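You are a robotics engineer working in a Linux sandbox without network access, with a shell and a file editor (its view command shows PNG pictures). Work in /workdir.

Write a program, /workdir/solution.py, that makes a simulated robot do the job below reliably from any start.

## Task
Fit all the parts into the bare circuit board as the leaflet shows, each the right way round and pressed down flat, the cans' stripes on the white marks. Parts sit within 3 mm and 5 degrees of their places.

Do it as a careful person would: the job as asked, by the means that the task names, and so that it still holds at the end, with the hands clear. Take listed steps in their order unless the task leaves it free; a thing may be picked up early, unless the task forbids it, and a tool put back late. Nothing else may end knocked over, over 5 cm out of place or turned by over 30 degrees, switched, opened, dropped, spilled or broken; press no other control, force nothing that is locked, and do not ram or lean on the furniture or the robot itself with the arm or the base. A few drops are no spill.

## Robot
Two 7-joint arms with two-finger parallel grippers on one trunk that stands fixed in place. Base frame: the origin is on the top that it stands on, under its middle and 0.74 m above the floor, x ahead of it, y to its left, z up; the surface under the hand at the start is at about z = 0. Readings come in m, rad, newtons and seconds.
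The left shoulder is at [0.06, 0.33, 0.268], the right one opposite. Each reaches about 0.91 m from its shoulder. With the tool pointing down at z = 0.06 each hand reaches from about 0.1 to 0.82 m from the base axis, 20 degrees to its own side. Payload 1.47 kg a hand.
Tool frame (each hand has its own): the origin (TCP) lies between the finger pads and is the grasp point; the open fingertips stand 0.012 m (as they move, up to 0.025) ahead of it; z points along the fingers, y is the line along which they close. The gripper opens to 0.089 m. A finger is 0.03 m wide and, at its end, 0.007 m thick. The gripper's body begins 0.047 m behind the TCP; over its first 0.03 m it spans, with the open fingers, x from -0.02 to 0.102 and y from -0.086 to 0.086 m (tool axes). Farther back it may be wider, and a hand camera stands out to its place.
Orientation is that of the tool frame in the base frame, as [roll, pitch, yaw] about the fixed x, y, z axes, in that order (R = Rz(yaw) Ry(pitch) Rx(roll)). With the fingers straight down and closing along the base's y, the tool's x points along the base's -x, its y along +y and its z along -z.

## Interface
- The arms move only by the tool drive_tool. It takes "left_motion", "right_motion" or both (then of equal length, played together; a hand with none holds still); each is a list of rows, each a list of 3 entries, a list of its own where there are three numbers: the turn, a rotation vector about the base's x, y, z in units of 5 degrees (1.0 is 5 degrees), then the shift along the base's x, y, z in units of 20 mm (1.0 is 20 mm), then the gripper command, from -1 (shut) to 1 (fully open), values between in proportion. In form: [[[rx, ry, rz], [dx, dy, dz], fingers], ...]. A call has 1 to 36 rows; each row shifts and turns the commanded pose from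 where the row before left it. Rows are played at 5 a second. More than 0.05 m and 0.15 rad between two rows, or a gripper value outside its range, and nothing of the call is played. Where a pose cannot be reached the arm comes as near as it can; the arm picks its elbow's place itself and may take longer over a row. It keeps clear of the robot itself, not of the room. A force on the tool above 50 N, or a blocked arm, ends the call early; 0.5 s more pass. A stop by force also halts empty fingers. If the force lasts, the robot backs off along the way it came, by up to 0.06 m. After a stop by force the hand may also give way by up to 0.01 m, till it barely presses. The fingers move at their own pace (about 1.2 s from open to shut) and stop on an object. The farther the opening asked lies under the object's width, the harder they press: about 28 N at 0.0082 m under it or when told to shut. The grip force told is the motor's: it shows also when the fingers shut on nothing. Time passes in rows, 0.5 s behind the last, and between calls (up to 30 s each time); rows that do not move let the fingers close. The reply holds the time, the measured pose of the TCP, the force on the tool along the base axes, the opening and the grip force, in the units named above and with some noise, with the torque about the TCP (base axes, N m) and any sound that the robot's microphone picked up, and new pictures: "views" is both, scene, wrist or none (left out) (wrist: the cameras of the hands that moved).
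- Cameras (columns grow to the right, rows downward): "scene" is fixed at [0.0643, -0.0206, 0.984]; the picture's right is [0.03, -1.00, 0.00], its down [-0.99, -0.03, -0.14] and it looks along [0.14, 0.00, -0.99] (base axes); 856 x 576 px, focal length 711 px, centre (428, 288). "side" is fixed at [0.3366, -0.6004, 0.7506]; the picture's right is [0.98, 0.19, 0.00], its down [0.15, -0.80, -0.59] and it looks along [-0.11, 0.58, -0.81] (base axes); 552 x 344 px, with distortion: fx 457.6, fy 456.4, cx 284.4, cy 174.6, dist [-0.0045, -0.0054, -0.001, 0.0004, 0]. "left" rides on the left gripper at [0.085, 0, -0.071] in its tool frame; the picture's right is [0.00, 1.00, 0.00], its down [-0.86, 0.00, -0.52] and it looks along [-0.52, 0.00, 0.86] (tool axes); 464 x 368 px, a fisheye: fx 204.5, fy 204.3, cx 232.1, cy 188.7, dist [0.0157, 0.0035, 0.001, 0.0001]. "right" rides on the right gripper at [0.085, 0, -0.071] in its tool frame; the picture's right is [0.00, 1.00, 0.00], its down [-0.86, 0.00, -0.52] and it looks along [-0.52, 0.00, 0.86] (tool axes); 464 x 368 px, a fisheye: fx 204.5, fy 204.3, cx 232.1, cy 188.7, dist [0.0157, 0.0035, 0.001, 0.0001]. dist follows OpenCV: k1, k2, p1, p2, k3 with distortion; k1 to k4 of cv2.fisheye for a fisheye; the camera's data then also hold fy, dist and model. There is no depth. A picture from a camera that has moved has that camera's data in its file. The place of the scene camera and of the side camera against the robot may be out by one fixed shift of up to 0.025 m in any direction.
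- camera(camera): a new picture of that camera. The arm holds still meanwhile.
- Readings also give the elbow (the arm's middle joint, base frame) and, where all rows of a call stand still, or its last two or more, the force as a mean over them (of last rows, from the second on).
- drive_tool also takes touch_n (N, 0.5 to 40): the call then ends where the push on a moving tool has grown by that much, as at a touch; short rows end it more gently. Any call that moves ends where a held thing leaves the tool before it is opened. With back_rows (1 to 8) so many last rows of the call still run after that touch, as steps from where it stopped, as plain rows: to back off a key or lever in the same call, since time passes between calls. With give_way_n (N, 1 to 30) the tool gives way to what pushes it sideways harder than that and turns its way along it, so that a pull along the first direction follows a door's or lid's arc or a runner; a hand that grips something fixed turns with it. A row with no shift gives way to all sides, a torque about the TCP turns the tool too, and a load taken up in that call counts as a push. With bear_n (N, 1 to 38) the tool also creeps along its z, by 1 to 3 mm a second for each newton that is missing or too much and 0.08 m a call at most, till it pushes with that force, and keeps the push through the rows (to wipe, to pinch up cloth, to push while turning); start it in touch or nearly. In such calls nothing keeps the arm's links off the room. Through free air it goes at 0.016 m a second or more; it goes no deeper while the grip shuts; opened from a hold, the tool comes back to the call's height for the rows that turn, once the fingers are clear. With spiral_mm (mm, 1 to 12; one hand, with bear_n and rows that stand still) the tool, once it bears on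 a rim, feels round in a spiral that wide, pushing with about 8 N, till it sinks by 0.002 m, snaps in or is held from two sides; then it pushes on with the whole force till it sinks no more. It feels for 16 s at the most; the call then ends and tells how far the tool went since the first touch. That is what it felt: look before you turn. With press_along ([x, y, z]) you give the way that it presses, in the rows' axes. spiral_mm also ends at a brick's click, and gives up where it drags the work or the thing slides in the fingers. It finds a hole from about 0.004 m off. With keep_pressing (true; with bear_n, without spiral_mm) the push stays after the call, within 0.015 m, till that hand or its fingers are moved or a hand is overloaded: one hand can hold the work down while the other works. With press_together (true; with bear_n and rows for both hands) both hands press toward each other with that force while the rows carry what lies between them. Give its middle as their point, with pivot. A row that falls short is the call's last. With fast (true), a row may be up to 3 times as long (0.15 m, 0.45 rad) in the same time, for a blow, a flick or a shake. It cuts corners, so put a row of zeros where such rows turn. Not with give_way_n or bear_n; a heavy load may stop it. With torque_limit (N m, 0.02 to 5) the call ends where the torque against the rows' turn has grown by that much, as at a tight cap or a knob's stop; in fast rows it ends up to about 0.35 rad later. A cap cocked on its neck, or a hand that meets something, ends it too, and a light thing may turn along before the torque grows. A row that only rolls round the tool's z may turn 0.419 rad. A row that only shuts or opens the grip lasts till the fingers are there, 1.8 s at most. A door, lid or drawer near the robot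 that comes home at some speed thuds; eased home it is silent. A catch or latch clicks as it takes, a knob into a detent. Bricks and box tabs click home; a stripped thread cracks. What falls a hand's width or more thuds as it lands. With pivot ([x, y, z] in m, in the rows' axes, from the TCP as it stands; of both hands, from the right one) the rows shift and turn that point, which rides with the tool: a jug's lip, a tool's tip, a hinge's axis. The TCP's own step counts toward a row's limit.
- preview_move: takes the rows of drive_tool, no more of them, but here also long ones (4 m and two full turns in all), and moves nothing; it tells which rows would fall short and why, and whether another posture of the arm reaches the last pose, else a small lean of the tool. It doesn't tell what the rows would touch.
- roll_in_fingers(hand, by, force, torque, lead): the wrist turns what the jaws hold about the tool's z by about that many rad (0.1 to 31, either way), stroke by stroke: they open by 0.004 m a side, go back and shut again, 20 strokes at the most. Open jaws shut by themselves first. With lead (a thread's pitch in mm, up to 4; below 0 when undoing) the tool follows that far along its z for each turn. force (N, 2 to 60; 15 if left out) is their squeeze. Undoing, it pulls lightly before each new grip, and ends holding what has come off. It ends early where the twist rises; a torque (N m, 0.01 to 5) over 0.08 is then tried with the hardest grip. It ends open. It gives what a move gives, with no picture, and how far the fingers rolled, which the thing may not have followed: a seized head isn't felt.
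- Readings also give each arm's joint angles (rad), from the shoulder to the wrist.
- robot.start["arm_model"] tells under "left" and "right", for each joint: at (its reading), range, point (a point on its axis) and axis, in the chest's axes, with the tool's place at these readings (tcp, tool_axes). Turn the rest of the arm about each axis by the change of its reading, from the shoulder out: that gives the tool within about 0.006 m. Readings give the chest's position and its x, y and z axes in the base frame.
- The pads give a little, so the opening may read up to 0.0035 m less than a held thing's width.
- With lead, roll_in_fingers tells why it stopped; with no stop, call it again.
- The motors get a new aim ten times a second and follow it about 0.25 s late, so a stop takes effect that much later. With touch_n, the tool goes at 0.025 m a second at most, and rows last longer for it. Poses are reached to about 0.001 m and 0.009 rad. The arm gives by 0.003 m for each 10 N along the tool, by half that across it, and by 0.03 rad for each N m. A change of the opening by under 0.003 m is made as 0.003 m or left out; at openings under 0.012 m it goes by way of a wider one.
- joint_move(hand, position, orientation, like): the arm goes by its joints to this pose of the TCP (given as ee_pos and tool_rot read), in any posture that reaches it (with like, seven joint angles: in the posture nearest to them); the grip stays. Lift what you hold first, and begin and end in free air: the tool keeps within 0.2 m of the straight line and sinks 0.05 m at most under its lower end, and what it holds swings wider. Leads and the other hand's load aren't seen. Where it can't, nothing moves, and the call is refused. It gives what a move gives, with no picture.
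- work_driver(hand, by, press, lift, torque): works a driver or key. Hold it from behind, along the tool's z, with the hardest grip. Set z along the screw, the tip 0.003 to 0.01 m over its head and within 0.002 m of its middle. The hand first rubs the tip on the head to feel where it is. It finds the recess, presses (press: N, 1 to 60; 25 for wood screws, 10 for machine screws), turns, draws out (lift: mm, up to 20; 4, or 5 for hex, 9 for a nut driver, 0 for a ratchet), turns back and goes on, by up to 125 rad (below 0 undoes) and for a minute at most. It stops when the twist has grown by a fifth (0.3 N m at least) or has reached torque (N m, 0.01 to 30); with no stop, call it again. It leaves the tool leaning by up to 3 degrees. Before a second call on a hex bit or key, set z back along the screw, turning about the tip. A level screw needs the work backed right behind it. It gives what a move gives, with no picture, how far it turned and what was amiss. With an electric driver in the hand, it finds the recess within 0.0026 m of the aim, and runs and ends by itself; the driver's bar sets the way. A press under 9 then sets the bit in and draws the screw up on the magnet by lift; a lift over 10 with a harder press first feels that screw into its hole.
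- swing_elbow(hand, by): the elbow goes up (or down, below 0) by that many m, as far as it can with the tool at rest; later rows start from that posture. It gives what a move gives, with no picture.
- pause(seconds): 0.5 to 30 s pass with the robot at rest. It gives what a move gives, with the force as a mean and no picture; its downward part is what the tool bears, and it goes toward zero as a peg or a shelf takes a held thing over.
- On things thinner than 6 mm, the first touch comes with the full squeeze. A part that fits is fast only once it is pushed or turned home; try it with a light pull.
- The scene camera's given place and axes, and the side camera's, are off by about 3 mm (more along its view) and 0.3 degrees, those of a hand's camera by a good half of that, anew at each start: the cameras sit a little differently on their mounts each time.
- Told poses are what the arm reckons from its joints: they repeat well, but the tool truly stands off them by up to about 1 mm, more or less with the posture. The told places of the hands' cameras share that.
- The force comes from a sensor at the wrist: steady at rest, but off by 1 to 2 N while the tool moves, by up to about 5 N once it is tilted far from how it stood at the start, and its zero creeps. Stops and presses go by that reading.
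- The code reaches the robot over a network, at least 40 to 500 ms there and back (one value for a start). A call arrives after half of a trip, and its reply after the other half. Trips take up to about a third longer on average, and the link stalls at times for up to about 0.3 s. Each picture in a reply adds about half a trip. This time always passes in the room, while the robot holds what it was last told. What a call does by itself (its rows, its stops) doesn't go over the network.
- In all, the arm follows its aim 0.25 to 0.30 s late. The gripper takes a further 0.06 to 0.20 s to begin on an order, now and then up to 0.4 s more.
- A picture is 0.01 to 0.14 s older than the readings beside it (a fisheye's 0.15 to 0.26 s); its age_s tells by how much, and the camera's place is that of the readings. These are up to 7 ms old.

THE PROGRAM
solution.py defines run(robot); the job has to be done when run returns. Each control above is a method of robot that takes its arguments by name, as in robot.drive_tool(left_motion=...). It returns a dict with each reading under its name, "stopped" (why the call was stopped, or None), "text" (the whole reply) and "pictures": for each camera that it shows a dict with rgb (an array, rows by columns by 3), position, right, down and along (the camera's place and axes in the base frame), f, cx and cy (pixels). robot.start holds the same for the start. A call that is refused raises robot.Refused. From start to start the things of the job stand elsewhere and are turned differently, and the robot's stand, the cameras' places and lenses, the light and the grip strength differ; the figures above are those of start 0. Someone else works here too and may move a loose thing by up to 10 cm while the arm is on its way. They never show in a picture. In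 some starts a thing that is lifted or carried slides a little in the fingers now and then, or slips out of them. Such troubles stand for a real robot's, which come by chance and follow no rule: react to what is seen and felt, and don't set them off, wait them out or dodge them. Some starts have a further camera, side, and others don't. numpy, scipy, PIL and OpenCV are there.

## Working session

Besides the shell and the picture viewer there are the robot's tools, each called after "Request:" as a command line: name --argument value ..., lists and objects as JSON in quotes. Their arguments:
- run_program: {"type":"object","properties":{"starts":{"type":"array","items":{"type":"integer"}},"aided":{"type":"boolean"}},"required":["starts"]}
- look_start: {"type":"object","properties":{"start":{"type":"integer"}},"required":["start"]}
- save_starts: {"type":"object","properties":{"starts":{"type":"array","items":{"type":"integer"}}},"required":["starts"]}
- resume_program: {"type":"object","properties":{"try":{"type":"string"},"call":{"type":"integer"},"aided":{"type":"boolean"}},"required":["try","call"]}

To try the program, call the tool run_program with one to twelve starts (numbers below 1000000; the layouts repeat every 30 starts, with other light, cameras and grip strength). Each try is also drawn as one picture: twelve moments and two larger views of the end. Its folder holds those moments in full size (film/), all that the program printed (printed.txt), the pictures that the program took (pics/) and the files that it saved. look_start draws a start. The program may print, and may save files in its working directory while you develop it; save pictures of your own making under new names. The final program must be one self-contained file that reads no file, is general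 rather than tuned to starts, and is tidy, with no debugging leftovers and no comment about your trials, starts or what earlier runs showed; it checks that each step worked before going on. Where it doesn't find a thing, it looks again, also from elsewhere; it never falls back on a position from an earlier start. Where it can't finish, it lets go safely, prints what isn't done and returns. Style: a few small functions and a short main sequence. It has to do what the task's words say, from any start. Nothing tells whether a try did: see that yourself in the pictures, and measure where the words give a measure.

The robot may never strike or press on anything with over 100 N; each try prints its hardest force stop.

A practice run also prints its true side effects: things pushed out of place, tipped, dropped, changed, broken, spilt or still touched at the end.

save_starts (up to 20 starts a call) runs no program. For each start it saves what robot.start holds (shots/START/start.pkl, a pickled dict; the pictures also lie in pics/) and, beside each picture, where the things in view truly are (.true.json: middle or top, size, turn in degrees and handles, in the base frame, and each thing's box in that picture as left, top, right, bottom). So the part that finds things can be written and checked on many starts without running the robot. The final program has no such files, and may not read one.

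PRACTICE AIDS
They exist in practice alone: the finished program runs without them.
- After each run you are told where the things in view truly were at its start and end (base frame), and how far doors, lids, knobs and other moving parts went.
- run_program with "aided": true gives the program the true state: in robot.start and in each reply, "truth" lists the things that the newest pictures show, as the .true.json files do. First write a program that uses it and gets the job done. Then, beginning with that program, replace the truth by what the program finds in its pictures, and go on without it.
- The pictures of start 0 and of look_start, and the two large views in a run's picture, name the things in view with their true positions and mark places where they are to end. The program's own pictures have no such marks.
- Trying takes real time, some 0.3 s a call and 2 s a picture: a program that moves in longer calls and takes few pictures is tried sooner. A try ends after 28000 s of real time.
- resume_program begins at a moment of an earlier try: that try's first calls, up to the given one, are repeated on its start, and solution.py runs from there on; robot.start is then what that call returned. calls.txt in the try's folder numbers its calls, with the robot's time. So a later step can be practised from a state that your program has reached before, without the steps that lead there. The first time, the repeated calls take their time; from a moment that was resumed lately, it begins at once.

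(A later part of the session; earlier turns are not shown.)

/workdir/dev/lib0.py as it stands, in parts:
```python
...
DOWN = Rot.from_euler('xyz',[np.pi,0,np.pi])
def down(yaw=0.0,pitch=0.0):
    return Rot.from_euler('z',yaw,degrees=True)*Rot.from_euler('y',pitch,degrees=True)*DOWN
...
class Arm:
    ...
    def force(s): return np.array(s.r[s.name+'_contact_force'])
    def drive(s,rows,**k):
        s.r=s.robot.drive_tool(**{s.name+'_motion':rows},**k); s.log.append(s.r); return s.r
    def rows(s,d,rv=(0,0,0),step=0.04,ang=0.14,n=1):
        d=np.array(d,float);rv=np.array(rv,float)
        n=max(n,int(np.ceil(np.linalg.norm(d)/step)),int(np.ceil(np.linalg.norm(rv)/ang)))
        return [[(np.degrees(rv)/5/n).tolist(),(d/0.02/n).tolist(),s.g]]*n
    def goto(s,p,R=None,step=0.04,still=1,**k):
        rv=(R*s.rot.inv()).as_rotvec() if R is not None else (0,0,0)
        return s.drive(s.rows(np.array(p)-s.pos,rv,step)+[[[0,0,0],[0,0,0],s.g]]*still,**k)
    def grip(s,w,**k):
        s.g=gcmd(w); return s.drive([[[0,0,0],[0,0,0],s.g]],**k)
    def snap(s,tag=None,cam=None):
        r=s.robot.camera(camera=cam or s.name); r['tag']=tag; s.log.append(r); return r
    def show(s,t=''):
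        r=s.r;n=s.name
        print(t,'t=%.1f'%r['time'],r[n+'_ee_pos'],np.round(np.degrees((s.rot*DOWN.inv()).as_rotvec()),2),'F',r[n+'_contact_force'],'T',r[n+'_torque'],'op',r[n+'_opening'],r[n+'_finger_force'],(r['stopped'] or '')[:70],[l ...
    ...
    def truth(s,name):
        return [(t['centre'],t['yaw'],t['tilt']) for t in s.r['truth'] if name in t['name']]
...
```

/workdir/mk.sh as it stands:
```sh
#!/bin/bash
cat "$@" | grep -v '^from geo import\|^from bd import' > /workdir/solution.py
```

Request:
run_program --starts '[0]' --aided true

```text
start 0: the program ran to its end; ended at 111 s after 108 calls; force stops 0; side effects: none; picture: runs/008_start0/film.png
truly, at the start (base frame, m): round buzzer middle [0.198, 0.163, 0.016], turned -90.0 degrees; blue relay middle [0.198, -0.223, 0.019], turned -90.0 degrees; green terminal connector middle [0.198, 0.287, 0.02], turned -90.0 degrees; small transformer middle [0.198, 0.225, 0.02], turned -90.0 degrees; red film capacitor middle [0.198, -0.285, 0.021], turned -90.0 degrees; red film capacitor middle [0.198, -0.347, 0.021], turned -90.0 degrees; orange blade fuse middle [0.26, 0.287, 0.017], turned -90.0 degrees; orange blade fuse middle [0.26, 0.225, 0.017], turned -90.0 degrees; black can capacitor middle [0.322, 0.287, 0.024], turned -90.0 degrees; black can capacitor middle [0.322, 0.225, 0.024], turned -90.0 degrees; black can capacitor middle [0.26, 0.163, 0.024], turned -90.0 degrees; green control card middle [0.259, -0.223, 0.025], turned -90.0 degrees; heat sink middle [0.323, -0.232, 0.03], turned -90.0 degrees; heat sink middle [0.323, -0.338, 0.03], turned -90.0 degrees; copper ring inductor middle [0.26, -0.291, 0.03], turned -90.0 degrees; brown can capacitor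 middle [0.26, -0.347, 0.031], turned -90.0 degrees
truly, at the end (base frame, m): round buzzer middle [0.198, 0.163, 0.016], turned -90.0 degrees; blue relay middle [0.207, -0.112, 0.028], turned -90.0 degrees; green terminal connector middle [0.198, 0.287, 0.02], turned -90.0 degrees; small transformer middle [0.198, 0.225, 0.02], turned -90.0 degrees; red film capacitor middle [0.198, -0.285, 0.021], turned -90.0 degrees; red film capacitor middle [0.198, -0.347, 0.021], turned -90.0 degrees; orange blade fuse middle [0.26, 0.225, 0.017], turned -90.0 degrees; black can capacitor middle [0.322, 0.287, 0.024], turned -90.0 degrees; black can capacitor middle [0.322, 0.225, 0.024], turned -90.0 degrees; black can capacitor middle [0.26, 0.163, 0.024], turned -90.0 degrees; green control card middle [0.259, -0.223, 0.025], turned -90.0 degrees; heat sink middle [0.323, -0.232, 0.03], turned -90.0 degrees; heat sink middle [0.323, -0.338, 0.03], turned -90.0 degrees; copper ring inductor middle [0.26, -0.291, 0.03], turned -90.0 degrees; brown can capacitor middle [0.26, -0.347, 0.031], turned -90.0 degrees; large transformer middle [0.322, 0.16, 0.032], turned -90.0 degrees
0] op 0.0189 27.6 stopped in row 5 (left hand): the force on the tool changed by as much []
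[([0.206, -0.111, 0.031], -90.0, 1)]
(0, 1.2) t=73.5 [0.2081, -0.1119, 0.0545] [ 0.03 -0.11  0.03] F [0.8, -0.6, -0.2] T [-0.02, -0.03, 0.01] op 0.0189 27.8 stopped in row 4 (left hand): the force on the tool changed by as much []
[([0.207, -0.112, 0.032], -90.0, 1)]
(0, -1.2) t=78.6 [0.2081, -0.1141, 0.0537] [-0.49  0.   -0.49] F [-0.4, -0.2, 0.7] T [0.01, -0.08, 0.0] op 0.0189 27.9 stopped in row 5 (left hand): the force on the tool changed by as much []
[([0.207, -0.114, 0.031], -91.0, 1)]
(0, -1.8) t=83.7 [0.2069, -0.1141, 0.0538] [-0.32  0.   -0.32] F [-0.5, -0.1, 0.7] T [0.01, -0.1, 0.0] op 0.0189 27.8 stopped in row 5 (left hand): the force on the tool changed by as much []
[([0.206, -0.114, 0.031], -90.0, 1)]
(0, 0) t=88.4 [0.2081, -0.1121, 0.055] [0.21 0.   0.21] F [0.6, 0.6, 0.3] T [-0.02, -0.1, -0.02] op 0.0189 27.2 stopped in row 3 (left hand): the force on the tool changed by as much []
[([0.207, -0.112, 0.032], -90.0, 1)]
push t=94.6 [0.2082, -0.1119, 0.0542] [0.21 0.   0.09] F [-0.1, 0.3, -0.1] T [-0.03, -0.03, -0.01] op 0.0189 27.6  []
push t=95.8 [0.2082, -0.1119, 0.0542] [0.21 0.   0.09] F [-0.6, 1.3, 2.7] T [0.04, -0.03, -0.01] op 0.0189 27.6  []
push t=97.1 [0.2082, -0.112, 0.0539] [0.32 0.   0.09] F [-0.9, 1.9, 4.2] T [0.08, -0.02, -0.01] op 0.0189 28.1  []
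push t=98.4 [0.2083, -0.1122, 0.0534] [0.32 0.   0.09] F [-1.0, 2.9, 6.2] T [0.09, 0.02, -0.01] op 0.0189 27.9  []
push t=99.6 [0.2083, -0.1123, 0.053] [0.32 0.   0.09] F [-1.6, 3.9, 9.0] T [0.18, 0.03, 0.0] op 0.0189 27.5  []
push t=100.9 [0.2083, -0.1123, 0.053] [0.44 0.   0.09] F [-1.7, 4.4, 9.6] T [0.19, 0.03, 0.0] op 0.0189 28.4  []
push t=102.2 [0.2085, -0.1122, 0.0528] [0.44 0.   0.09] F [-1.8, 5.3, 11.4] T [0.21, 0.05, -0.02] op 0.0189 26.9  []
push t=103.4 [0.2085, -0.1121, 0.0526] [0.21 0.   0.09] F [-2.6, 6.6, 14.1] T [0.26, 0.03, 0.0] op 0.0189 27.6  []
push t=104.7 [0.2085, -0.1121, 0.0524] [0.21 0.   0.09] F [-2.8, 7.2, 15.9] T [0.3, 0.05, -0.01] op 0.0189 27.7  []
push t=106.0 [0.2082, -0.1123, 0.0522] [0.21 0.   0.02] F [-3.0, 8.4, 17.8] T [0.3, 0.08, 0.0] op 0.0189 27.4  []
push t=107.2 [0.2083, -0.1123, 0.0517] [0.21 0.   0.02] F [-2.9, 8.0, 17.2] T [0.3, 0.07, -0.01] op 0.0189 28.0  []
push t=108.5 [0.2083, -0.1123, 0.0514] [0.21 0.   0.02] F [-3.3, 9.3, 19.9] T [0.34, 0.09, -0.01] op 0.0189 27.7  []
[([0.207, -0.112, 0.028], -90.0, 1)]
[([0.207, -0.112, 0.028], -90.0, 1)]
```

```bash
cd /workdir; D=$(ls -d runs/* | tail -1); cat $D/printed.txt | cut -c1-250; ls $D/pics/*.png | tr '\n' ' '
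```

```text
at t=15.4 [0.1988, -0.2225, 0.042] [-0.03 -0.    0.03] F [-0.4, 0.1, 0.4] T [-0.02, -0.06, 0.01] op 0.0319 0.1  []
grip t=17.0 [0.1987, -0.2225, 0.042] [-0.03 -0.    0.03] F [-0.5, 0.2, 0.6] T [-0.02, -0.07, 0.0] op 0.0189 27.6  []
lift t=18.0 [0.1988, -0.2226, 0.0438] [-0.03 -0.    0.03] F [-0.3, 0.1, -0.1] T [-0.01, -0.05, 0.0] op 0.0189 27.8  []
lift t=18.9 [0.1987, -0.2225, 0.0459] [-0.03 -0.    0.03] F [-0.2, 0.3, 0.1] T [-0.04, -0.03, 0.0] op 0.0189 27.3  []
lift t=19.8 [0.1987, -0.2227, 0.0478] [-0.03 -0.    0.03] F [-0.2, 0.2, -0.2] T [-0.04, -0.03, 0.0] op 0.0189 28.3  []
lift t=20.6 [0.1987, -0.2225, 0.0499] [-0.03 -0.    0.03] F [-0.7, 0.4, -0.1] T [-0.06, -0.1, 0.0] op 0.0189 28.2  []
lift t=21.5 [0.1988, -0.2225, 0.0516] [-0.03 -0.    0.03] F [-0.4, 0.0, -0.1] T [-0.01, -0.07, 0.0] op 0.0189 28.0  []
[([0.197, -0.223, 0.057], -90.0, 0)]
[([0.207, -0.112, 0.035], -90.0, 0)]
[ 0.2443 -0.0298  0.0192] [-0.1066 -0.1601 -0.1496] 13
(2.5, 0) t=31.2 [0.2102, -0.1118, 0.0538] [-0.03 -0.    0.03] F [-0.6, -0.1, 0.8] T [-0.01, -0.1, 0.01] op 0.0189 27.9 stopped in row 5 (left hand): the force on the tool changed by as much []
[([0.21, -0.112, 0.031], -90.0, 0)]
(1.8, 0) t=36.0 [0.2089, -0.1111, 0.0553] [ 0.03 -0.   -0.03] F [-0.3, 0.1, 0.0] T [-0.01, -0.05, 0.0] op 0.0189 27.6 stopped in row 3 (left hand): the force on the tool changed by as much []
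[([0.208, -0.111, 0.032], -90.0, 1)]
(1.2, 0) t=40.7 [0.2082, -0.112, 0.0552] [ 0.03 -0.   -0.03] F [-0.9, 0.5, -0.2] T [0.01, -0.01, 0.01] op 0.0189 27.8 stopped in row 3 (left hand): the force on the tool changed by as much []
[([0.207, -0.112, 0.032], -90.0, 1)]
(0.6, 0) t=45.6 [0.2084, -0.1121, 0.0542] [ 0.03 -0.   -0.03] F [0.0, -0.3, 0.4] T [0.0, -0.1, 0.01] op 0.0189 27.9 stopped in row 4 (left hand): the force on the tool changed by as much []
[([0.207, -0.112, 0.031], -90.0, 1)]
(0, 0) t=50.6 [0.2083, -0.1119, 0.0542] [0.03 0.   0.03] F [-0.5, 0.0, 0.1] T [-0.04, -0.1, 0.01] op 0.0189 27.7 stopped in row 4 (left hand): the force on the tool changed by as much []
[([0.207, -0.112, 0.031], -90.0, 1)]
(-0.6, 0) t=55.4 [0.2082, -0.112, 0.0548] [ 0.03 -0.11  0.03] F [0.5, -0.2, 0.3] T [-0.01, -0.11, 0.01] op 0.0189 28.0 stopped in row 4 (left hand): the force on the tool changed by as much []
[([0.207, -0.112, 0.032], -90.0, 1)]
(-1.2, 0) t=58.7 [0.2063, -0.1121, 0.0539] [0.03 0.   0.03] F [-0.5, 0.0, 0.9] T [-0.02, -0.08, 0.0] op 0.0189 27.4 stopped in row 5 (left hand): the force on the tool changed by as much []
[([0.205, -0.112, 0.031], -90.0, 1)]
(-1.8, 0) t=63.8 [0.2063, -0.1123, 0.054] [0.03 0.   0.03] F [-0.1, 0.0, 0.9] T [-0.02, -0.04, 0.01] op 0.0189 28.0 stopped in row 5 (left hand): the force on the tool changed by as much []
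[([0.205, -0.112, 0.031], -90.0, 1)]
(0, 1.8) t=68.8 [0.2072, -0.1106, 0.054] [0.03 0.   0.03] F [-0.4, -0.1, 0.9] T [0.0, -0.06, 0.0] op 0.0189 27.6 stopped in row 5 (left hand): the force on the tool changed by as much []
[([0.206, -0.111, 0.031], -90.0, 1)]
(0, 1.2) t=73.5 [0.2081, -0.1119, 0.0545] [ 0.03 -0.11  0.03] F [0.8, -0.6, -0.2] T [-0.02, -0.03, 0.01] op 0.0189 27.8 stopped in row 4 (left hand): the force on the tool changed by as much []
[([0.207, -0.112, 0.032], -90.0, 1)]
(0, -1.2) t=78.6 [0.2081, -0.1141, 0.0537] [-0.49  0.   -0.49] F [-0.4, -0.2, 0.7] T [0.01, -0.08, 0.0] op 0.0189 27.9 stopped in row 5 (left hand): the force on the tool changed by as much []
[([0.207, -0.114, 0.031], -91.0, 1)]
(0, -1.8) t=83.7 [0.2069, -0.1141, 0.0538] [-0.32  0.   -0.32] F [-0.5, -0.1, 0.7] T [0.01, -0.1, 0.0] op 0.0189 27.8 stopped in row 5 (left hand): the force on the tool changed by as much []
[([0.206, -0.114, 0.031], -90.0, 1)]
(0, 0) t=88.4 [0.2081, -0.1121, 0.055] [0.21 0.   0.21] F [0.6, 0.6, 0.3] T [-0.02, -0.1, -0.02] op 0.0189 27.2 stopped in row 3 (left hand): the force on the tool changed by as much []
[([0.207, -0.112, 0.032], -90.0, 1)]
push t=94.6 [0.2082, -0.1119, 0.0542] [0.21 0.   0.09] F [-0.1, 0.3, -0.1] T [-0.03, -0.03, -0.01] op 0.0189 27.6  []
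push t=95.8 [0.2082, -0.1119, 0.0542] [0.21 0.   0.09] F [-0.6, 1.3, 2.7] T [0.04, -0.03, -0.01] op 0.0189 27.6  []
push t=97.1 [0.2082, -0.112, 0.0539] [0.32 0.   0.09] F [-0.9, 1.9, 4.2] T [0.08, -0.02, -0.01] op 0.0189 28.1  []
push t=98.4 [0.2083, -0.1122, 0.0534] [0.32 0.   0.09] F [-1.0, 2.9, 6.2] T [0.09, 0.02, -0.01] op 0.0189 27.9  []
push t=99.6 [0.2083, -0.1123, 0.053] [0.32 0.   0.09] F [-1.6, 3.9, 9.0] T [0.18, 0.03, 0.0] op 0.0189 27.5  []
push t=100.9 [0.2083, -0.1123, 0.053] [0.44 0.   0.09] F [-1.7, 4.4, 9.6] T [0.19, 0.03, 0.0] op 0.0189 28.4  []
push t=102.2 [0.2085, -0.1122, 0.0528] [0.44 0.   0.09] F [-1.8, 5.3, 11.4] T [0.21, 0.05, -0.02] op 0.0189 26.9  []
push t=103.4 [0.2085, -0.1121, 0.0526] [0.21 0.   0.09] F [-2.6, 6.6, 14.1] T [0.26, 0.03, 0.0] op 0.0189 27.6  []
push t=104.7 [0.2085, -0.1121, 0.0524] [0.21 0.   0.09] F [-2.8, 7.2, 15.9] T [0.3, 0.05, -0.01] op 0.0189 27.7  []
push t=106.0 [0.2082, -0.1123, 0.0522] [0.21 0.   0.02] F [-3.0, 8.4, 17.8] T [0.3, 0.08, 0.0] op 0.0189 27.4  []
push t=107.2 [0.2083, -0.1123, 0.0517] [0.21 0.   0.02] F [-2.9, 8.0, 17.2] T [0.3, 0.07, -0.01] op 0.0189 28.0  []
push t=108.5 [0.2083, -0.1123, 0.0514] [0.21 0.   0.02] F [-3.3, 9.3, 19.9] T [0.34, 0.09, -0.01] op 0.0189 27.7  []
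[([0.207, -0.112, 0.028], -90.0, 1)]
[([0.207, -0.112, 0.028], -90.0, 1)]
runs/008_start0/pics/000_left.png runs/008_start0/pics/000_right.png runs/008_start0/pics/000_scene.png runs/008_start0/pics/000_side.png runs/008_start0/pics/009_left.png runs/008_start0/pics/014_left.png runs/008_start0/pics/016_left.png runs/008_start0/pics/024_left.png runs/008_start0/pics/030_left.png runs/008_start0/pics/124_left.png runs/008_start0/pics/128_left.png 
```

```bash
cd /workdir; P=runs/008_start0/pics; python3 - <<'E'
import cv2,numpy as np
P='runs/008_start0/pics/'
I=[cv2.resize(cv2.imread(P+n+'_left.png')[130:290,152:312],None,fx=3,fy=3,interpolation=cv2.INTER_CUBIC) for n in ('014','016','024','030','124','128')]
cv2.imwrite('v/o.png',np.vstack([np.hstack(I[:3]),np.hstack(I[3:])]))
E
tail -22 runs/008_start0/calls.txt | head -8
cat > dev/e6.py <<'E'
def run(robot):
    log=[]
    np.set_printoptions(precision=4,suppress=True)
    L=Arm(robot,'left',log);L.show('start')
    for b in (5,10,15,20,25,30):
        L.drive(L.rows([0,0,0],n=8),bear_n=b);L.show(b);print(L.truth('relay'))
    L.drive(L.rows([0,0,0],n=3));L.show('rest')
    L.snap()
    L.grip(0.03);L.show('open');L.drive(L.rows([0,0,0.02]));L.snap('end');print(L.truth('relay'))
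E
./mk.sh dev/geo.py dev/bd.py dev/model0.py dev/lib0.py dev/e6.py
```

```text
87 88.4 s drive_tool
88 89.3 s drive_tool
89 90.2 s drive_tool
90 91.0 s drive_tool
91 91.9 s drive_tool
92 93.3 s drive_tool
93 94.6 s drive_tool
94 95.8 s drive_tool
```

View /workdir/v/o.png

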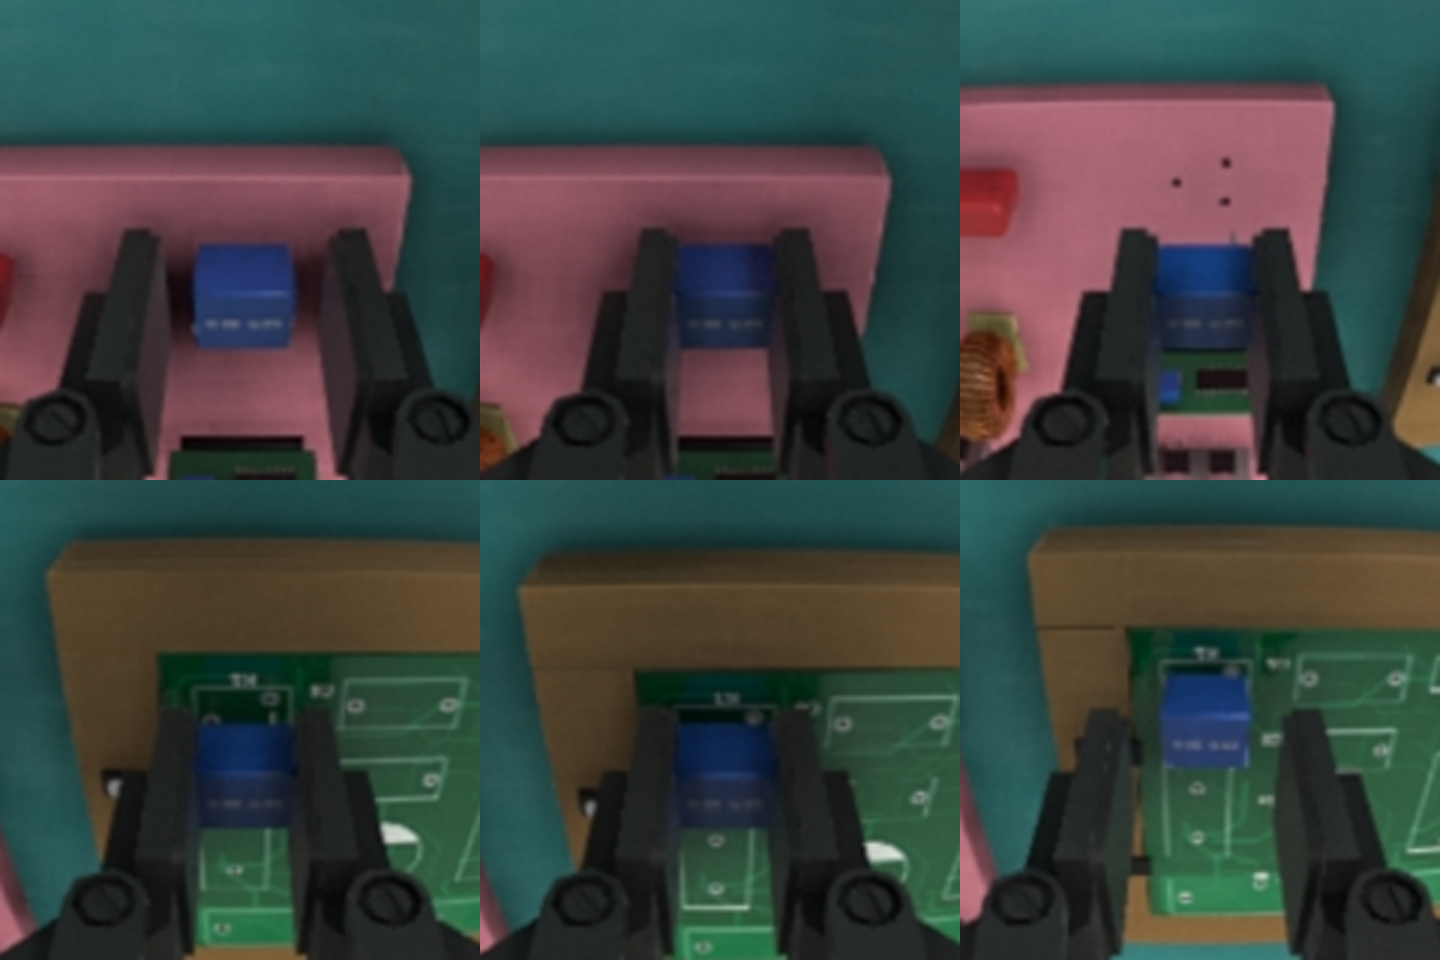

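Request:
resume_program --try "runs/008_start0" --call 92 --aided true

```text
start 0: the program ran to its end; ended at 111 s after 11 calls; force stops 0; side effects: none; picture: runs/009_start0/film.png
truly, at the start (base frame, m): round buzzer middle [0.198, 0.163, 0.016], turned -90.0 degrees; blue relay middle [0.198, -0.223, 0.019], turned -90.0 degrees; green terminal connector middle [0.198, 0.287, 0.02], turned -90.0 degrees; small transformer middle [0.198, 0.225, 0.02], turned -90.0 degrees; red film capacitor middle [0.198, -0.285, 0.021], turned -90.0 degrees; red film capacitor middle [0.198, -0.347, 0.021], turned -90.0 degrees; orange blade fuse middle [0.26, 0.287, 0.017], turned -90.0 degrees; orange blade fuse middle [0.26, 0.225, 0.017], turned -90.0 degrees; black can capacitor middle [0.322, 0.287, 0.024], turned -90.0 degrees; black can capacitor middle [0.322, 0.225, 0.024], turned -90.0 degrees; black can capacitor middle [0.26, 0.163, 0.024], turned -90.0 degrees; green control card middle [0.259, -0.223, 0.025], turned -90.0 degrees; heat sink middle [0.323, -0.232, 0.03], turned -90.0 degrees; heat sink middle [0.323, -0.338, 0.03], turned -90.0 degrees; copper ring inductor middle [0.26, -0.291, 0.03], turned -90.0 degrees; brown can capacitor middle [0.26, -0.347, 0.031], turned -90.0 degrees
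truly, at the end (base frame, m): round buzzer middle [0.198, 0.163, 0.016], turned -90.0 degrees; blue relay middle [0.207, -0.112, 0.025], turned -90.0 degrees; green terminal connector middle [0.198, 0.287, 0.02], turned -90.0 degrees; small transformer middle [0.198, 0.225, 0.02], turned -90.0 degrees; red film capacitor middle [0.198, -0.285, 0.021], turned -90.0 degrees; red film capacitor middle [0.198, -0.347, 0.021], turned -90.0 degrees; orange blade fuse middle [0.26, 0.225, 0.017], turned -90.0 degrees; black can capacitor middle [0.322, 0.287, 0.024], turned -90.0 degrees; black can capacitor middle [0.322, 0.225, 0.024], turned -90.0 degrees; black can capacitor middle [0.26, 0.163, 0.024], turned -90.0 degrees; green control card middle [0.259, -0.223, 0.025], turned -90.0 degrees; heat sink middle [0.323, -0.232, 0.03], turned -90.0 degrees; heat sink middle [0.323, -0.338, 0.03], turned -90.0 degrees; copper ring inductor middle [0.26, -0.291, 0.03], turned -90.0 degrees; brown can capacitor middle [0.26, -0.347, 0.031], turned -90.0 degrees; large transformer middle [0.322, 0.16, 0.032], turned -90.0 degrees
start t=93.3 [0.2082, -0.112, 0.0543] [0.21 0.   0.09] F [-0.2, 0.0, 0.0] T [-0.02, -0.05, -0.01] op 0.0189 28.0 stopped in row 4 (left hand): the force on the tool changed by as much []
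5 t=95.6 [0.2082, -0.1121, 0.0538] [0.32 0.   0.09] F [-1.0, 2.4, 4.6] T [0.06, -0.03, -0.01] op 0.0189 28.0  []
[([0.207, -0.112, 0.031], -90.0, 1)]
10 t=97.8 [0.2082, -0.1124, 0.0528] [0.38 0.   0.09] F [-1.9, 4.5, 9.2] T [0.18, 0.0, -0.02] op 0.0189 27.2  []
[([0.207, -0.112, 0.03], -90.0, 1)]
15 t=100.1 [0.2082, -0.1123, 0.0524] [0.21 0.   0.03] F [-3.0, 7.5, 15.9] T [0.27, 0.02, 0.0] op 0.0189 27.5  []
[([0.207, -0.112, 0.03], -90.0, 1)]
20 t=102.4 [0.2083, -0.1125, 0.0514] [0.32 0.   0.03] F [-3.8, 9.2, 20.1] T [0.37, 0.03, 0.0] op 0.0189 27.3  []
[([0.207, -0.112, 0.028], -90.0, 1)]
25 t=104.6 [0.2082, -0.1122, 0.0504] [0.32 0.   0.03] F [-4.5, 11.4, 24.3] T [0.45, 0.04, -0.01] op 0.0189 27.6  []
[([0.207, -0.112, 0.028], -90.0, 1)]
30 t=106.9 [0.208, -0.1121, 0.0475] [ 0.21 -0.23 -0.03] F [-5.1, 14.3, 29.5] T [0.34, 0.01, 0.0] op 0.0189 28.5  ['heard: snap']
[([0.207, -0.112, 0.025], -90.0, 1)]
rest t=108.2 [0.208, -0.1121, 0.0475] [ 0.09 -0.23 -0.03] F [-5.1, 14.3, 29.4] T [0.34, 0.01, 0.0] op 0.0189 27.4  []
open t=110.0 [0.2081, -0.1121, 0.0478] [-0.03 -0.29 -0.02] F [-0.2, 0.0, 0.9] T [-0.04, -0.1, 0.01] op 0.03 0.3  []
[([0.207, -0.112, 0.025], -90.0, 1)]
```

```bash
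cd /workdir
cat > dev/e6.py <<'E'
def run(robot):
    log=[]
    np.set_printoptions(precision=4,suppress=True)
    L=Arm(robot,'left',log);L.show('start')
    for b in (5,8,11,14,17,20,25,30):
        L.drive(L.rows([0,0,0],n=8),bear_n=b,give_way_n=1);L.show(b);print(L.truth('relay'))
        if 'snap' in L.r['text']:break
    L.drive(L.rows([0,0,0],n=3));L.show('rest');print({k:v for k,v in L.r.items() if k not in('text','truth')}.keys())
    L.grip(0.03);L.show('open');L.drive(L.rows([0,0,0.02]));print(L.truth('relay'))
E
./mk.sh dev/geo.py dev/bd.py dev/model0.py dev/lib0.py dev/e6.py
```

```text
(no output)
```

Request:
resume_program --try "runs/008_start0" --call 92 --aided true

```text
start 0: the program ran to its end; ended at 115 s after 11 calls; force stops 0; side effects: tht relay is still touched; picture: runs/010_start0/film.png
truly, at the start (base frame, m): round buzzer middle [0.198, 0.163, 0.016], turned -90.0 degrees; blue relay middle [0.198, -0.223, 0.019], turned -90.0 degrees; green terminal connector middle [0.198, 0.287, 0.02], turned -90.0 degrees; small transformer middle [0.198, 0.225, 0.02], turned -90.0 degrees; red film capacitor middle [0.198, -0.285, 0.021], turned -90.0 degrees; red film capacitor middle [0.198, -0.347, 0.021], turned -90.0 degrees; orange blade fuse middle [0.26, 0.287, 0.017], turned -90.0 degrees; orange blade fuse middle [0.26, 0.225, 0.017], turned -90.0 degrees; black can capacitor middle [0.322, 0.287, 0.024], turned -90.0 degrees; black can capacitor middle [0.322, 0.225, 0.024], turned -90.0 degrees; black can capacitor middle [0.26, 0.163, 0.024], turned -90.0 degrees; green control card middle [0.259, -0.223, 0.025], turned -90.0 degrees; heat sink middle [0.323, -0.232, 0.03], turned -90.0 degrees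; heat sink middle [0.323, -0.338, 0.03], turned -90.0 degrees; copper ring inductor middle [0.26, -0.291, 0.03], turned -90.0 degrees; brown can capacitor middle [0.26, -0.347, 0.031], turned -90.0 degrees
truly, at the end (base frame, m): round buzzer middle [0.198, 0.163, 0.016], turned -90.0 degrees; blue relay middle [0.207, -0.112, 0.025], turned -90.0 degrees; small transformer middle [0.198, 0.225, 0.02], turned -90.0 degrees; red film capacitor middle [0.198, -0.285, 0.021], turned -90.0 degrees; red film capacitor middle [0.198, -0.347, 0.021], turned -90.0 degrees; orange blade fuse middle [0.26, 0.225, 0.017], turned -90.0 degrees; black can capacitor middle [0.322, 0.287, 0.024], turned -90.0 degrees; black can capacitor middle [0.322, 0.225, 0.024], turned -90.0 degrees; black can capacitor middle [0.26, 0.163, 0.024], turned -90.0 degrees; green control card middle [0.259, -0.223, 0.025], turned -90.0 degrees; heat sink middle [0.323, -0.232, 0.03], turned -90.0 degrees; heat sink middle [0.323, -0.338, 0.03], turned -90.0 degrees; copper ring inductor middle [0.26, -0.291, 0.03], turned -90.0 degrees; brown can capacitor middle [0.26, -0.347, 0.031], turned -90.0 degrees; large transformer middle [0.322, 0.16, 0.032], turned -90.0 degrees; leaflet middle [0.551, -0.041, 0.133], turned -86.0 degrees
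start t=93.3 [0.2082, -0.112, 0.0543] [0.21 0.   0.09] F [-0.2, 0.0, 0.0] T [-0.02, -0.05, -0.01] op 0.0189 28.0 stopped in row 4 (left hand): the force on the tool changed by as much []
5 t=95.6 [0.2081, -0.1122, 0.0535] [ 0.09 -0.11  0.09] F [-1.0, 1.1, 5.7] T [0.02, -0.02, -0.01] op 0.0189 27.8  []
[([0.207, -0.112, 0.031], -90.0, 1)]
8 t=97.8 [0.208, -0.1121, 0.053] [-0.09 -0.23  0.09] F [-0.2, 1.1, 8.6] T [-0.02, -0.06, -0.01] op 0.0189 27.9  []
[([0.207, -0.112, 0.03], -90.0, 1)]
11 t=100.1 [0.208, -0.1119, 0.0527] [-0.21 -0.23  0.09] F [-0.3, 0.0, 10.0] T [0.01, -0.06, -0.02] op 0.0189 27.8  []
[([0.207, -0.112, 0.03], -90.0, 1)]
14 t=102.4 [0.2079, -0.1118, 0.0525] [-0.32 -0.23  0.09] F [-0.9, 0.4, 13.4] T [0.03, -0.03, -0.02] op 0.0189 27.7  []
[([0.207, -0.112, 0.03], -90.0, 1)]
17 t=104.6 [0.2079, -0.1117, 0.0522] [-0.49 -0.4   0.09] F [0.0, 0.6, 16.5] T [0.04, -0.04, -0.02] op 0.0189 27.9  []
[([0.207, -0.112, 0.029], -90.0, 1)]
20 t=106.9 [0.208, -0.1117, 0.0513] [-0.49 -0.29  0.09] F [-0.5, 0.6, 20.0] T [0.03, -0.05, 0.0] op 0.0189 27.8  []
[([0.207, -0.112, 0.028], -90.0, 1)]
25 t=109.2 [0.208, -0.1114, 0.0506] [-0.72 -0.34  0.09] F [0.5, -1.2, 22.2] T [0.04, -0.07, -0.01] op 0.0189 28.2  []
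[([0.207, -0.112, 0.028], -90.0, 1)]
30 t=111.4 [0.2079, -0.1118, 0.0473] [-0.61 -0.69  0.02] F [-1.0, 1.3, 29.9] T [-0.01, -0.15, 0.02] op 0.0189 28.3  ['heard: snap']
[([0.207, -0.112, 0.025], -90.0, 0)]
rest t=112.7 [0.2079, -0.1118, 0.0473] [-0.61 -0.8   0.02] F [-0.8, 1.2, 29.8] T [0.01, -0.14, 0.01] op 0.0189 28.3  []
dict_keys(['stopped', 'time', 'left_ee_pos', 'left_tool_rot', 'left_contact_force', 'left_mean force', 'left_torque', 'left_opening', 'left_finger_force', 'left_joint angles', 'left_elbow', 'right_ee_pos', 'right_tool_rot', 'right_contact_force', 'right_mean force', 'right_torque', 'right_opening', 'right_finger_force', 'right_joint angles', 'right_elbow', "left joints allow a turn about the tool's z of", 'chest position', 'chest axes', 'pictures'])
open t=114.4 [0.2079, -0.1119, 0.0474] [-0.61 -0.8   0.02] F [-0.1, -0.1, 0.2] T [0.0, -0.03, 0.0] op 0.03 0.1  []
[([0.207, -0.112, 0.025], -90.0, 1)]
```

```bash
cd /workdir; python3 - <<'E'
import pickle
log=pickle.load(open('runs/008_start0/log.pkl','rb'))
for r in log[4:48]:
    if 'left_ee_pos' in r: print(r['time'],r['left_ee_pos'],r['left_tool_rot'],r['left_contact_force'])
E
cat > dev/e7.py <<'E'
def run(robot):
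    log=[]
    np.set_printoptions(precision=2,suppress=True)
    L=Arm(robot,'left',log);R=Arm(robot,'right',log)
    R.goto([0.30,-0.33,0.30],down());R.goto([0.28,-0.62,0.30],down(-60))
    L.goto([0.30,0.2,0.25],down());L.goto([0.26,0,0.14],down());L.grip(0.032)
    L.goto([0.22,-0.1,0.1],down(),still=3)
    p0=L.pos;c=np.zeros(3)
    def mv(d,n=1,still=0):
        nonlocal c
        d=np.array(d)/1000;c=c+d
        L.drive(L.rows(d,n=n)+(L.rows([0,0,0],n=still) if still else []));print(d*1000,'cmd',c*1000,'err',(L.pos-p0-c)*1000,np.degrees((L.rot*DOWN.inv()).as_rotvec()))
    mv([0,0,0],5)
    for k in range(5): mv([0.4,0,0])
    for k in range(6): mv([-0.4,0,0])
    for k in range(4): mv([0,0.4,0])
    for k in range(4): mv([0,-0.4,0])
    for k in range(3): mv([0,0,-10],2)
    mv([0,0,30],2);mv([0,0,0],5)
    for d in ([30,0,0],[-30,0,0],[0,30,0],[0,-30,0]):
        mv(d);mv([0,0,0],3);mv([0,0,-20],3);mv([0,0,20],3)
    mv([0,100,0],3);mv([0,-200,0],6);mv([0,100,0],3)
E
./mk.sh dev/geo.py dev/bd.py dev/model0.py dev/lib0.py dev/e7.py
```

```text
10.2 [0.2594, 0.0003, 0.1408] [-3.141, 0.0, -3.141] [-0.5, 0.2, 0.2]
12.5 [0.1983, -0.2232, 0.0743] [3.14, 0.0, -3.141] [-0.2, -0.1, 0.0]
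13.7 [0.1981, -0.2226, 0.043] [-3.141, 0.0, -3.141] [-0.4, 0.2, 0.3]
14.5 [0.1976, -0.2236, 0.0416] [-3.141, 0.0, -3.141] [-0.6, 0.2, 0.2]
15.4 [0.1988, -0.2225, 0.042] [-3.141, 0.0, -3.141] [-0.4, 0.1, 0.4]
17.0 [0.1987, -0.2225, 0.042] [-3.141, 0.0, -3.141] [-0.5, 0.2, 0.6]
18.0 [0.1988, -0.2226, 0.0438] [-3.141, 0.0, -3.141] [-0.3, 0.1, -0.1]
18.9 [0.1987, -0.2225, 0.0459] [-3.141, 0.0, -3.141] [-0.2, 0.3, 0.1]
19.8 [0.1987, -0.2227, 0.0478] [-3.141, 0.0, -3.141] [-0.2, 0.2, -0.2]
20.6 [0.1987, -0.2225, 0.0499] [-3.141, 0.0, -3.141] [-0.7, 0.4, -0.1]
21.5 [0.1988, -0.2225, 0.0516] [-3.141, 0.0, -3.141] [-0.4, 0.0, -0.1]
22.6 [0.1973, -0.2228, 0.0805] [-3.141, 0.0, 3.14] [-0.7, 0.1, 0.1]
24.2 [0.2072, -0.1119, 0.0798] [-3.141, 0.0, -3.141] [-0.2, -0.1, -0.1]
25.1 [0.2072, -0.1128, 0.0585] [-3.141, 0.0, 3.14] [-0.7, 0.0, 0.2]
25.9 [0.2071, -0.1124, 0.0581] [-3.141, 0.0, -3.141] [-0.5, 0.3, 0.0]
26.8 [0.2084, -0.1115, 0.058] [-3.141, 0.0, -3.141] [-0.4, 0.0, 0.1]
27.8 [0.2093, -0.1129, 0.0557] [-3.141, 0.0, -3.141] [-0.5, 0.0, 0.0]
28.7 [0.2092, -0.1126, 0.0555] [-3.141, 0.0, -3.141] [-0.4, 0.0, 0.1]
29.6 [0.2104, -0.1115, 0.0565] [-3.141, 0.0, -3.141] [-0.6, 0.1, -0.1]
31.2 [0.2102, -0.1118, 0.0538] [-3.141, 0.0, -3.141] [-0.6, -0.1, 0.8]
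32.2 [0.2103, -0.1119, 0.0558] [3.135, 0.0, 3.141] [-0.4, 0.1, 0.2]
33.1 [0.2092, -0.1119, 0.0564] [3.141, 0.0, 3.141] [-0.4, 0.1, 0.1]
33.9 [0.2093, -0.113, 0.0555] [3.141, 0.0, 3.141] [-0.5, 0.4, -0.1]
34.8 [0.2094, -0.1118, 0.0565] [3.141, 0.0, 3.141] [-0.7, 0.4, -0.1]
36.0 [0.2089, -0.1111, 0.0553] [3.141, 0.0, 3.141] [-0.3, 0.1, 0.0]
36.9 [0.2086, -0.1113, 0.0555] [3.141, 0.0, 3.141] [-0.3, 0.2, 0.0]
37.8 [0.2084, -0.1124, 0.0565] [3.141, 0.0, 3.141] [-0.5, 0.2, -0.1]
38.6 [0.2084, -0.1122, 0.0563] [3.141, 0.0, 3.141] [-0.4, 0.3, 0.0]
39.5 [0.2082, -0.112, 0.0553] [3.14, 0.0, 3.141] [-1.1, 0.7, 0.1]
40.7 [0.2082, -0.112, 0.0552] [3.141, 0.0, 3.141] [-0.9, 0.5, -0.2]
41.5 [0.2095, -0.1121, 0.0563] [3.141, 0.0, 3.141] [-0.3, 0.1, -0.3]
42.4 [0.2071, -0.112, 0.0559] [3.141, 0.0, 3.14] [-0.4, 0.3, 0.2]
43.3 [0.2083, -0.1131, 0.056] [3.141, 0.0, 3.141] [-0.5, 0.1, 0.2]
44.1 [0.2082, -0.1119, 0.0559] [3.141, 0.0, 3.141] [-0.4, 0.5, 0.2]
45.6 [0.2084, -0.1121, 0.0542] [3.141, 0.0, 3.141] [0.0, -0.3, 0.4]
46.5 [0.208, -0.1119, 0.0562] [3.141, 0.0, 3.141] [-0.6, 0.2, 0.2]
47.3 [0.2069, -0.1121, 0.0561] [-3.133, 0.0, 3.141] [-0.4, 0.0, 0.1]
48.2 [0.2069, -0.1121, 0.0559] [3.141, 0.0, -3.141] [-0.3, 0.1, 0.0]
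49.1 [0.2084, -0.1119, 0.0559] [3.141, 0.0, -3.141] [-0.4, 0.2, 0.2]
```

Request:
run_program --starts '[0]' --aided true

```text
start 0: the program ran to its end; ended at 59 s after 50 calls; force stops 0; side effects: none; picture: runs/011_start0/film.png
truly, at the start (base frame, m): round buzzer middle [0.198, 0.163, 0.016], turned -90.0 degrees; blue relay middle [0.198, -0.223, 0.019], turned -90.0 degrees; green terminal connector middle [0.198, 0.287, 0.02], turned -90.0 degrees; small transformer middle [0.198, 0.225, 0.02], turned -90.0 degrees; red film capacitor middle [0.198, -0.285, 0.021], turned -90.0 degrees; red film capacitor middle [0.198, -0.347, 0.021], turned -90.0 degrees; orange blade fuse middle [0.26, 0.287, 0.017], turned -90.0 degrees; orange blade fuse middle [0.26, 0.225, 0.017], turned -90.0 degrees; black can capacitor middle [0.322, 0.287, 0.024], turned -90.0 degrees; black can capacitor middle [0.322, 0.225, 0.024], turned -90.0 degrees; black can capacitor middle [0.26, 0.163, 0.024], turned -90.0 degrees; green control card middle [0.259, -0.223, 0.025], turned -90.0 degrees; heat sink middle [0.323, -0.232, 0.03], turned -90.0 degrees; heat sink middle [0.323, -0.338, 0.03], turned -90.0 degrees; copper ring inductor middle [0.26, -0.291, 0.03], turned -90.0 degrees; brown can capacitor middle [0.26, -0.347, 0.031], turned -90.0 degrees
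truly, at the end (base frame, m): round buzzer middle [0.198, 0.163, 0.016], turned -90.0 degrees; blue relay middle [0.198, -0.223, 0.019], turned -90.0 degrees; green terminal connector middle [0.198, 0.287, 0.02], turned -90.0 degrees; small transformer middle [0.198, 0.225, 0.02], turned -90.0 degrees; red film capacitor middle [0.198, -0.285, 0.021], turned -90.0 degrees; red film capacitor middle [0.198, -0.347, 0.021], turned -90.0 degrees; orange blade fuse middle [0.26, 0.287, 0.017], turned -90.0 degrees; orange blade fuse middle [0.26, 0.225, 0.017], turned -90.0 degrees; black can capacitor middle [0.322, 0.287, 0.024], turned -90.0 degrees; black can capacitor middle [0.322, 0.225, 0.024], turned -90.0 degrees; black can capacitor middle [0.26, 0.163, 0.024], turned -90.0 degrees; green control card middle [0.259, -0.223, 0.025], turned -90.0 degrees; heat sink middle [0.323, -0.232, 0.03], turned -90.0 degrees; heat sink middle [0.323, -0.338, 0.03], turned -90.0 degrees; copper ring inductor middle [0.26, -0.291, 0.03], turned -90.0 degrees; brown can capacitor middle [0.26, -0.347, 0.031], turned -90.0 degrees
2] [-0.03 -0.    0.03]
[0.  0.4 0. ] cmd [-0.4  0.4  0. ] err [ 0.3 -0.4 -0.2] [-0.03 -0.    0.03]
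[0.  0.4 0. ] cmd [-0.4  0.8  0. ] err [ 0.3  0.3 -0.2] [-0.03 -0.    0.03]
[0.  0.4 0. ] cmd [-0.4  1.2  0. ] err [ 0.2 -0.1 -0.3] [-0.03 -0.    0.03]
[0.  0.4 0. ] cmd [-0.4  1.6  0. ] err [ 0.2 -0.5 -0.3] [-0.03 -0.    0.03]
[ 0.  -0.4  0. ] cmd [-0.4  1.2  0. ] err [ 0.2 -0.1 -0.3] [-0.03 -0.    0.03]
[ 0.  -0.4  0. ] cmd [-0.4  0.8  0. ] err [ 0.2  0.3 -0.3] [-0.03 -0.    0.03]
[ 0.  -0.4  0. ] cmd [-0.4  0.4  0. ] err [ 0.1 -0.2 -0.2] [-0.03 -0.    0.03]
[ 0.  -0.4  0. ] cmd [-0.4  0.   0. ] err [ 0.2  0.1 -0.1] [-0.03 -0.    0.03]
[  0.   0. -10.] cmd [ -0.4   0.  -10. ] err [ 0.2 -0.2 -0.1] [-0.03 -0.    0.03]
[  0.   0. -10.] cmd [ -0.4   0.  -20. ] err [ 0.2 -0.3 -0. ] [-0.03 -0.    0.03]
[  0.   0. -10.] cmd [ -0.4   0.  -30. ] err [ 0.1 -0.2  0. ] [0.09 0.   0.03]
[ 0.  0. 30.] cmd [-0.4  0.   0. ] err [ 0.6 -0.1  0.4] [-0.03  0.   -0.09]
[0. 0. 0.] cmd [-0.4  0.   0. ] err [ 0.8 -0.   0.1] [-0.03 -0.    0.03]
[30.  0.  0.] cmd [29.6  0.   0. ] err [-0.1  0.3 -0.2] [-0.03  0.11  0.03]
[0. 0. 0.] cmd [29.6  0.   0. ] err [ 0.1  0.3 -0.1] [-0.03 -0.    0.03]
[  0.   0. -20.] cmd [ 29.6   0.  -20. ] err [ 0.4 -0.3  0.6] [-0.03  0.   -0.09]
[ 0.  0. 20.] cmd [29.6  0.   0. ] err [0.2 0.3 0.3] [-0.03 -0.    0.03]
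[-30.   0.   0.] cmd [-0.4  0.   0. ] err [ 0.7  0.2 -0.3] [-0.03 -0.06  0.03]
[0. 0. 0.] cmd [-0.4  0.   0. ] err [ 0.9 -0.1 -0.2] [-0.03 -0.    0.03]
[  0.   0. -20.] cmd [ -0.4   0.  -20. ] err [ 0.8 -0.2 -0.1] [-0.03  0.   -0.09]
[ 0.  0. 20.] cmd [-0.4  0.   0. ] err [ 0.4  0.3 -0.2] [-0.03 -0.    0.03]
[ 0. 30.  0.] cmd [-0.4 30.   0. ] err [0.6 0.1 0.6] [-0.09  0.   -0.09]
[0. 0. 0.] cmd [-0.4 30.   0. ] err [ 0.6 -0.1  0.4] [-0.03 -0.    0.03]
[  0.   0. -20.] cmd [ -0.4  30.  -20. ] err [ 0.6  0.  -0.3] [0.09 0.   0.03]
[ 0.  0. 20.] cmd [-0.4 30.   0. ] err [ 0.4 -0.2  0.4] [-0.03 -0.    0.03]
[  0. -30.   0.] cmd [-0.4  0.   0. ] err [-0.  -0.1 -0.2] [ 0.21  0.11 -0.02]
[0. 0. 0.] cmd [-0.4  0.   0. ] err [ 0.2 -0.1  0.2] [-0.02 -0.    0.03]
[  0.   0. -20.] cmd [ -0.4   0.  -20. ] err [0.6 0.1 0.1] [-0.02 -0.    0.03]
[ 0.  0. 20.] cmd [-0.4  0.   0. ] err [0.4 0.6 0.2] [-0.02 -0.    0.03]
[  0. 100.   0.] cmd [ -0.4 100.    0. ] err [ 0.5  0.7 -0.3] [-0.09 -0.    0.03]
[   0. -200.    0.] cmd [  -0.4 -100.     0. ] err [ 0.9 -0.1  0.1] [0.21 0.   0.03]
[  0. 100.   0.] cmd [-0.4  0.   0. ] err [-0.   0.6 -0.3] [-0.09  0.   -0.03]
```

```bash
cd /workdir; D=$(ls -d runs/* | tail -1); head -22 $D/printed.txt | cut -c1-250
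```

```text
[0. 0. 0.] cmd [0. 0. 0.] err [0. 0. 0.] [-0.03 -0.    0.03]
[0.4 0.  0. ] cmd [0.4 0.  0. ] err [0.6 0.1 0.2] [-0.03 -0.    0.03]
[0.4 0.  0. ] cmd [0.8 0.  0. ] err [0.1 0.1 0.2] [-0.03 -0.    0.03]
[0.4 0.  0. ] cmd [1.2 0.  0. ] err [0.9 0.2 0.2] [-0.03 -0.    0.03]
[0.4 0.  0. ] cmd [1.6 0.  0. ] err [0.4 0.1 0.2] [-0.03 -0.    0.03]
[0.4 0.  0. ] cmd [2. 0. 0.] err [-0.   0.1  0.2] [-0.03 -0.    0.03]
[-0.4  0.   0. ] cmd [1.6 0.  0. ] err [0.4 0.1 0.2] [-0.03 -0.    0.03]
[-0.4  0.   0. ] cmd [1.2 0.  0. ] err [0.8 0.1 0.2] [-0.03 -0.    0.03]
[-0.4  0.   0. ] cmd [0.8 0.  0. ] err [-0.   0.  -0.1] [-0.03 -0.    0.03]
[-0.4  0.   0. ] cmd [0.4 0.  0. ] err [0.5 0.  0. ] [-0.03 -0.    0.03]
[-0.4  0.   0. ] cmd [0. 0. 0.] err [0.9 0.  0. ] [-0.03 -0.    0.03]
[-0.4  0.   0. ] cmd [-0.4  0.   0. ] err [ 0.1  0.  -0.2] [-0.03 -0.    0.03]
[0.  0.4 0. ] cmd [-0.4  0.4  0. ] err [ 0.3 -0.4 -0.2] [-0.03 -0.    0.03]
[0.  0.4 0. ] cmd [-0.4  0.8  0. ] err [ 0.3  0.3 -0.2] [-0.03 -0.    0.03]
[0.  0.4 0. ] cmd [-0.4  1.2  0. ] err [ 0.2 -0.1 -0.3] [-0.03 -0.    0.03]
[0.  0.4 0. ] cmd [-0.4  1.6  0. ] err [ 0.2 -0.5 -0.3] [-0.03 -0.    0.03]
[ 0.  -0.4  0. ] cmd [-0.4  1.2  0. ] err [ 0.2 -0.1 -0.3] [-0.03 -0.    0.03]
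[ 0.  -0.4  0. ] cmd [-0.4  0.8  0. ] err [ 0.2  0.3 -0.3] [-0.03 -0.    0.03]
[ 0.  -0.4  0. ] cmd [-0.4  0.4  0. ] err [ 0.1 -0.2 -0.2] [-0.03 -0.    0.03]
[ 0.  -0.4  0. ] cmd [-0.4  0.   0. ] err [ 0.2  0.1 -0.1] [-0.03 -0.    0.03]
[  0.   0. -10.] cmd [ -0.4   0.  -10. ] err [ 0.2 -0.2 -0.1] [-0.03 -0.    0.03]
[  0.   0. -10.] cmd [ -0.4   0.  -20. ] err [ 0.2 -0.3 -0. ] [-0.03 -0.    0.03]
```

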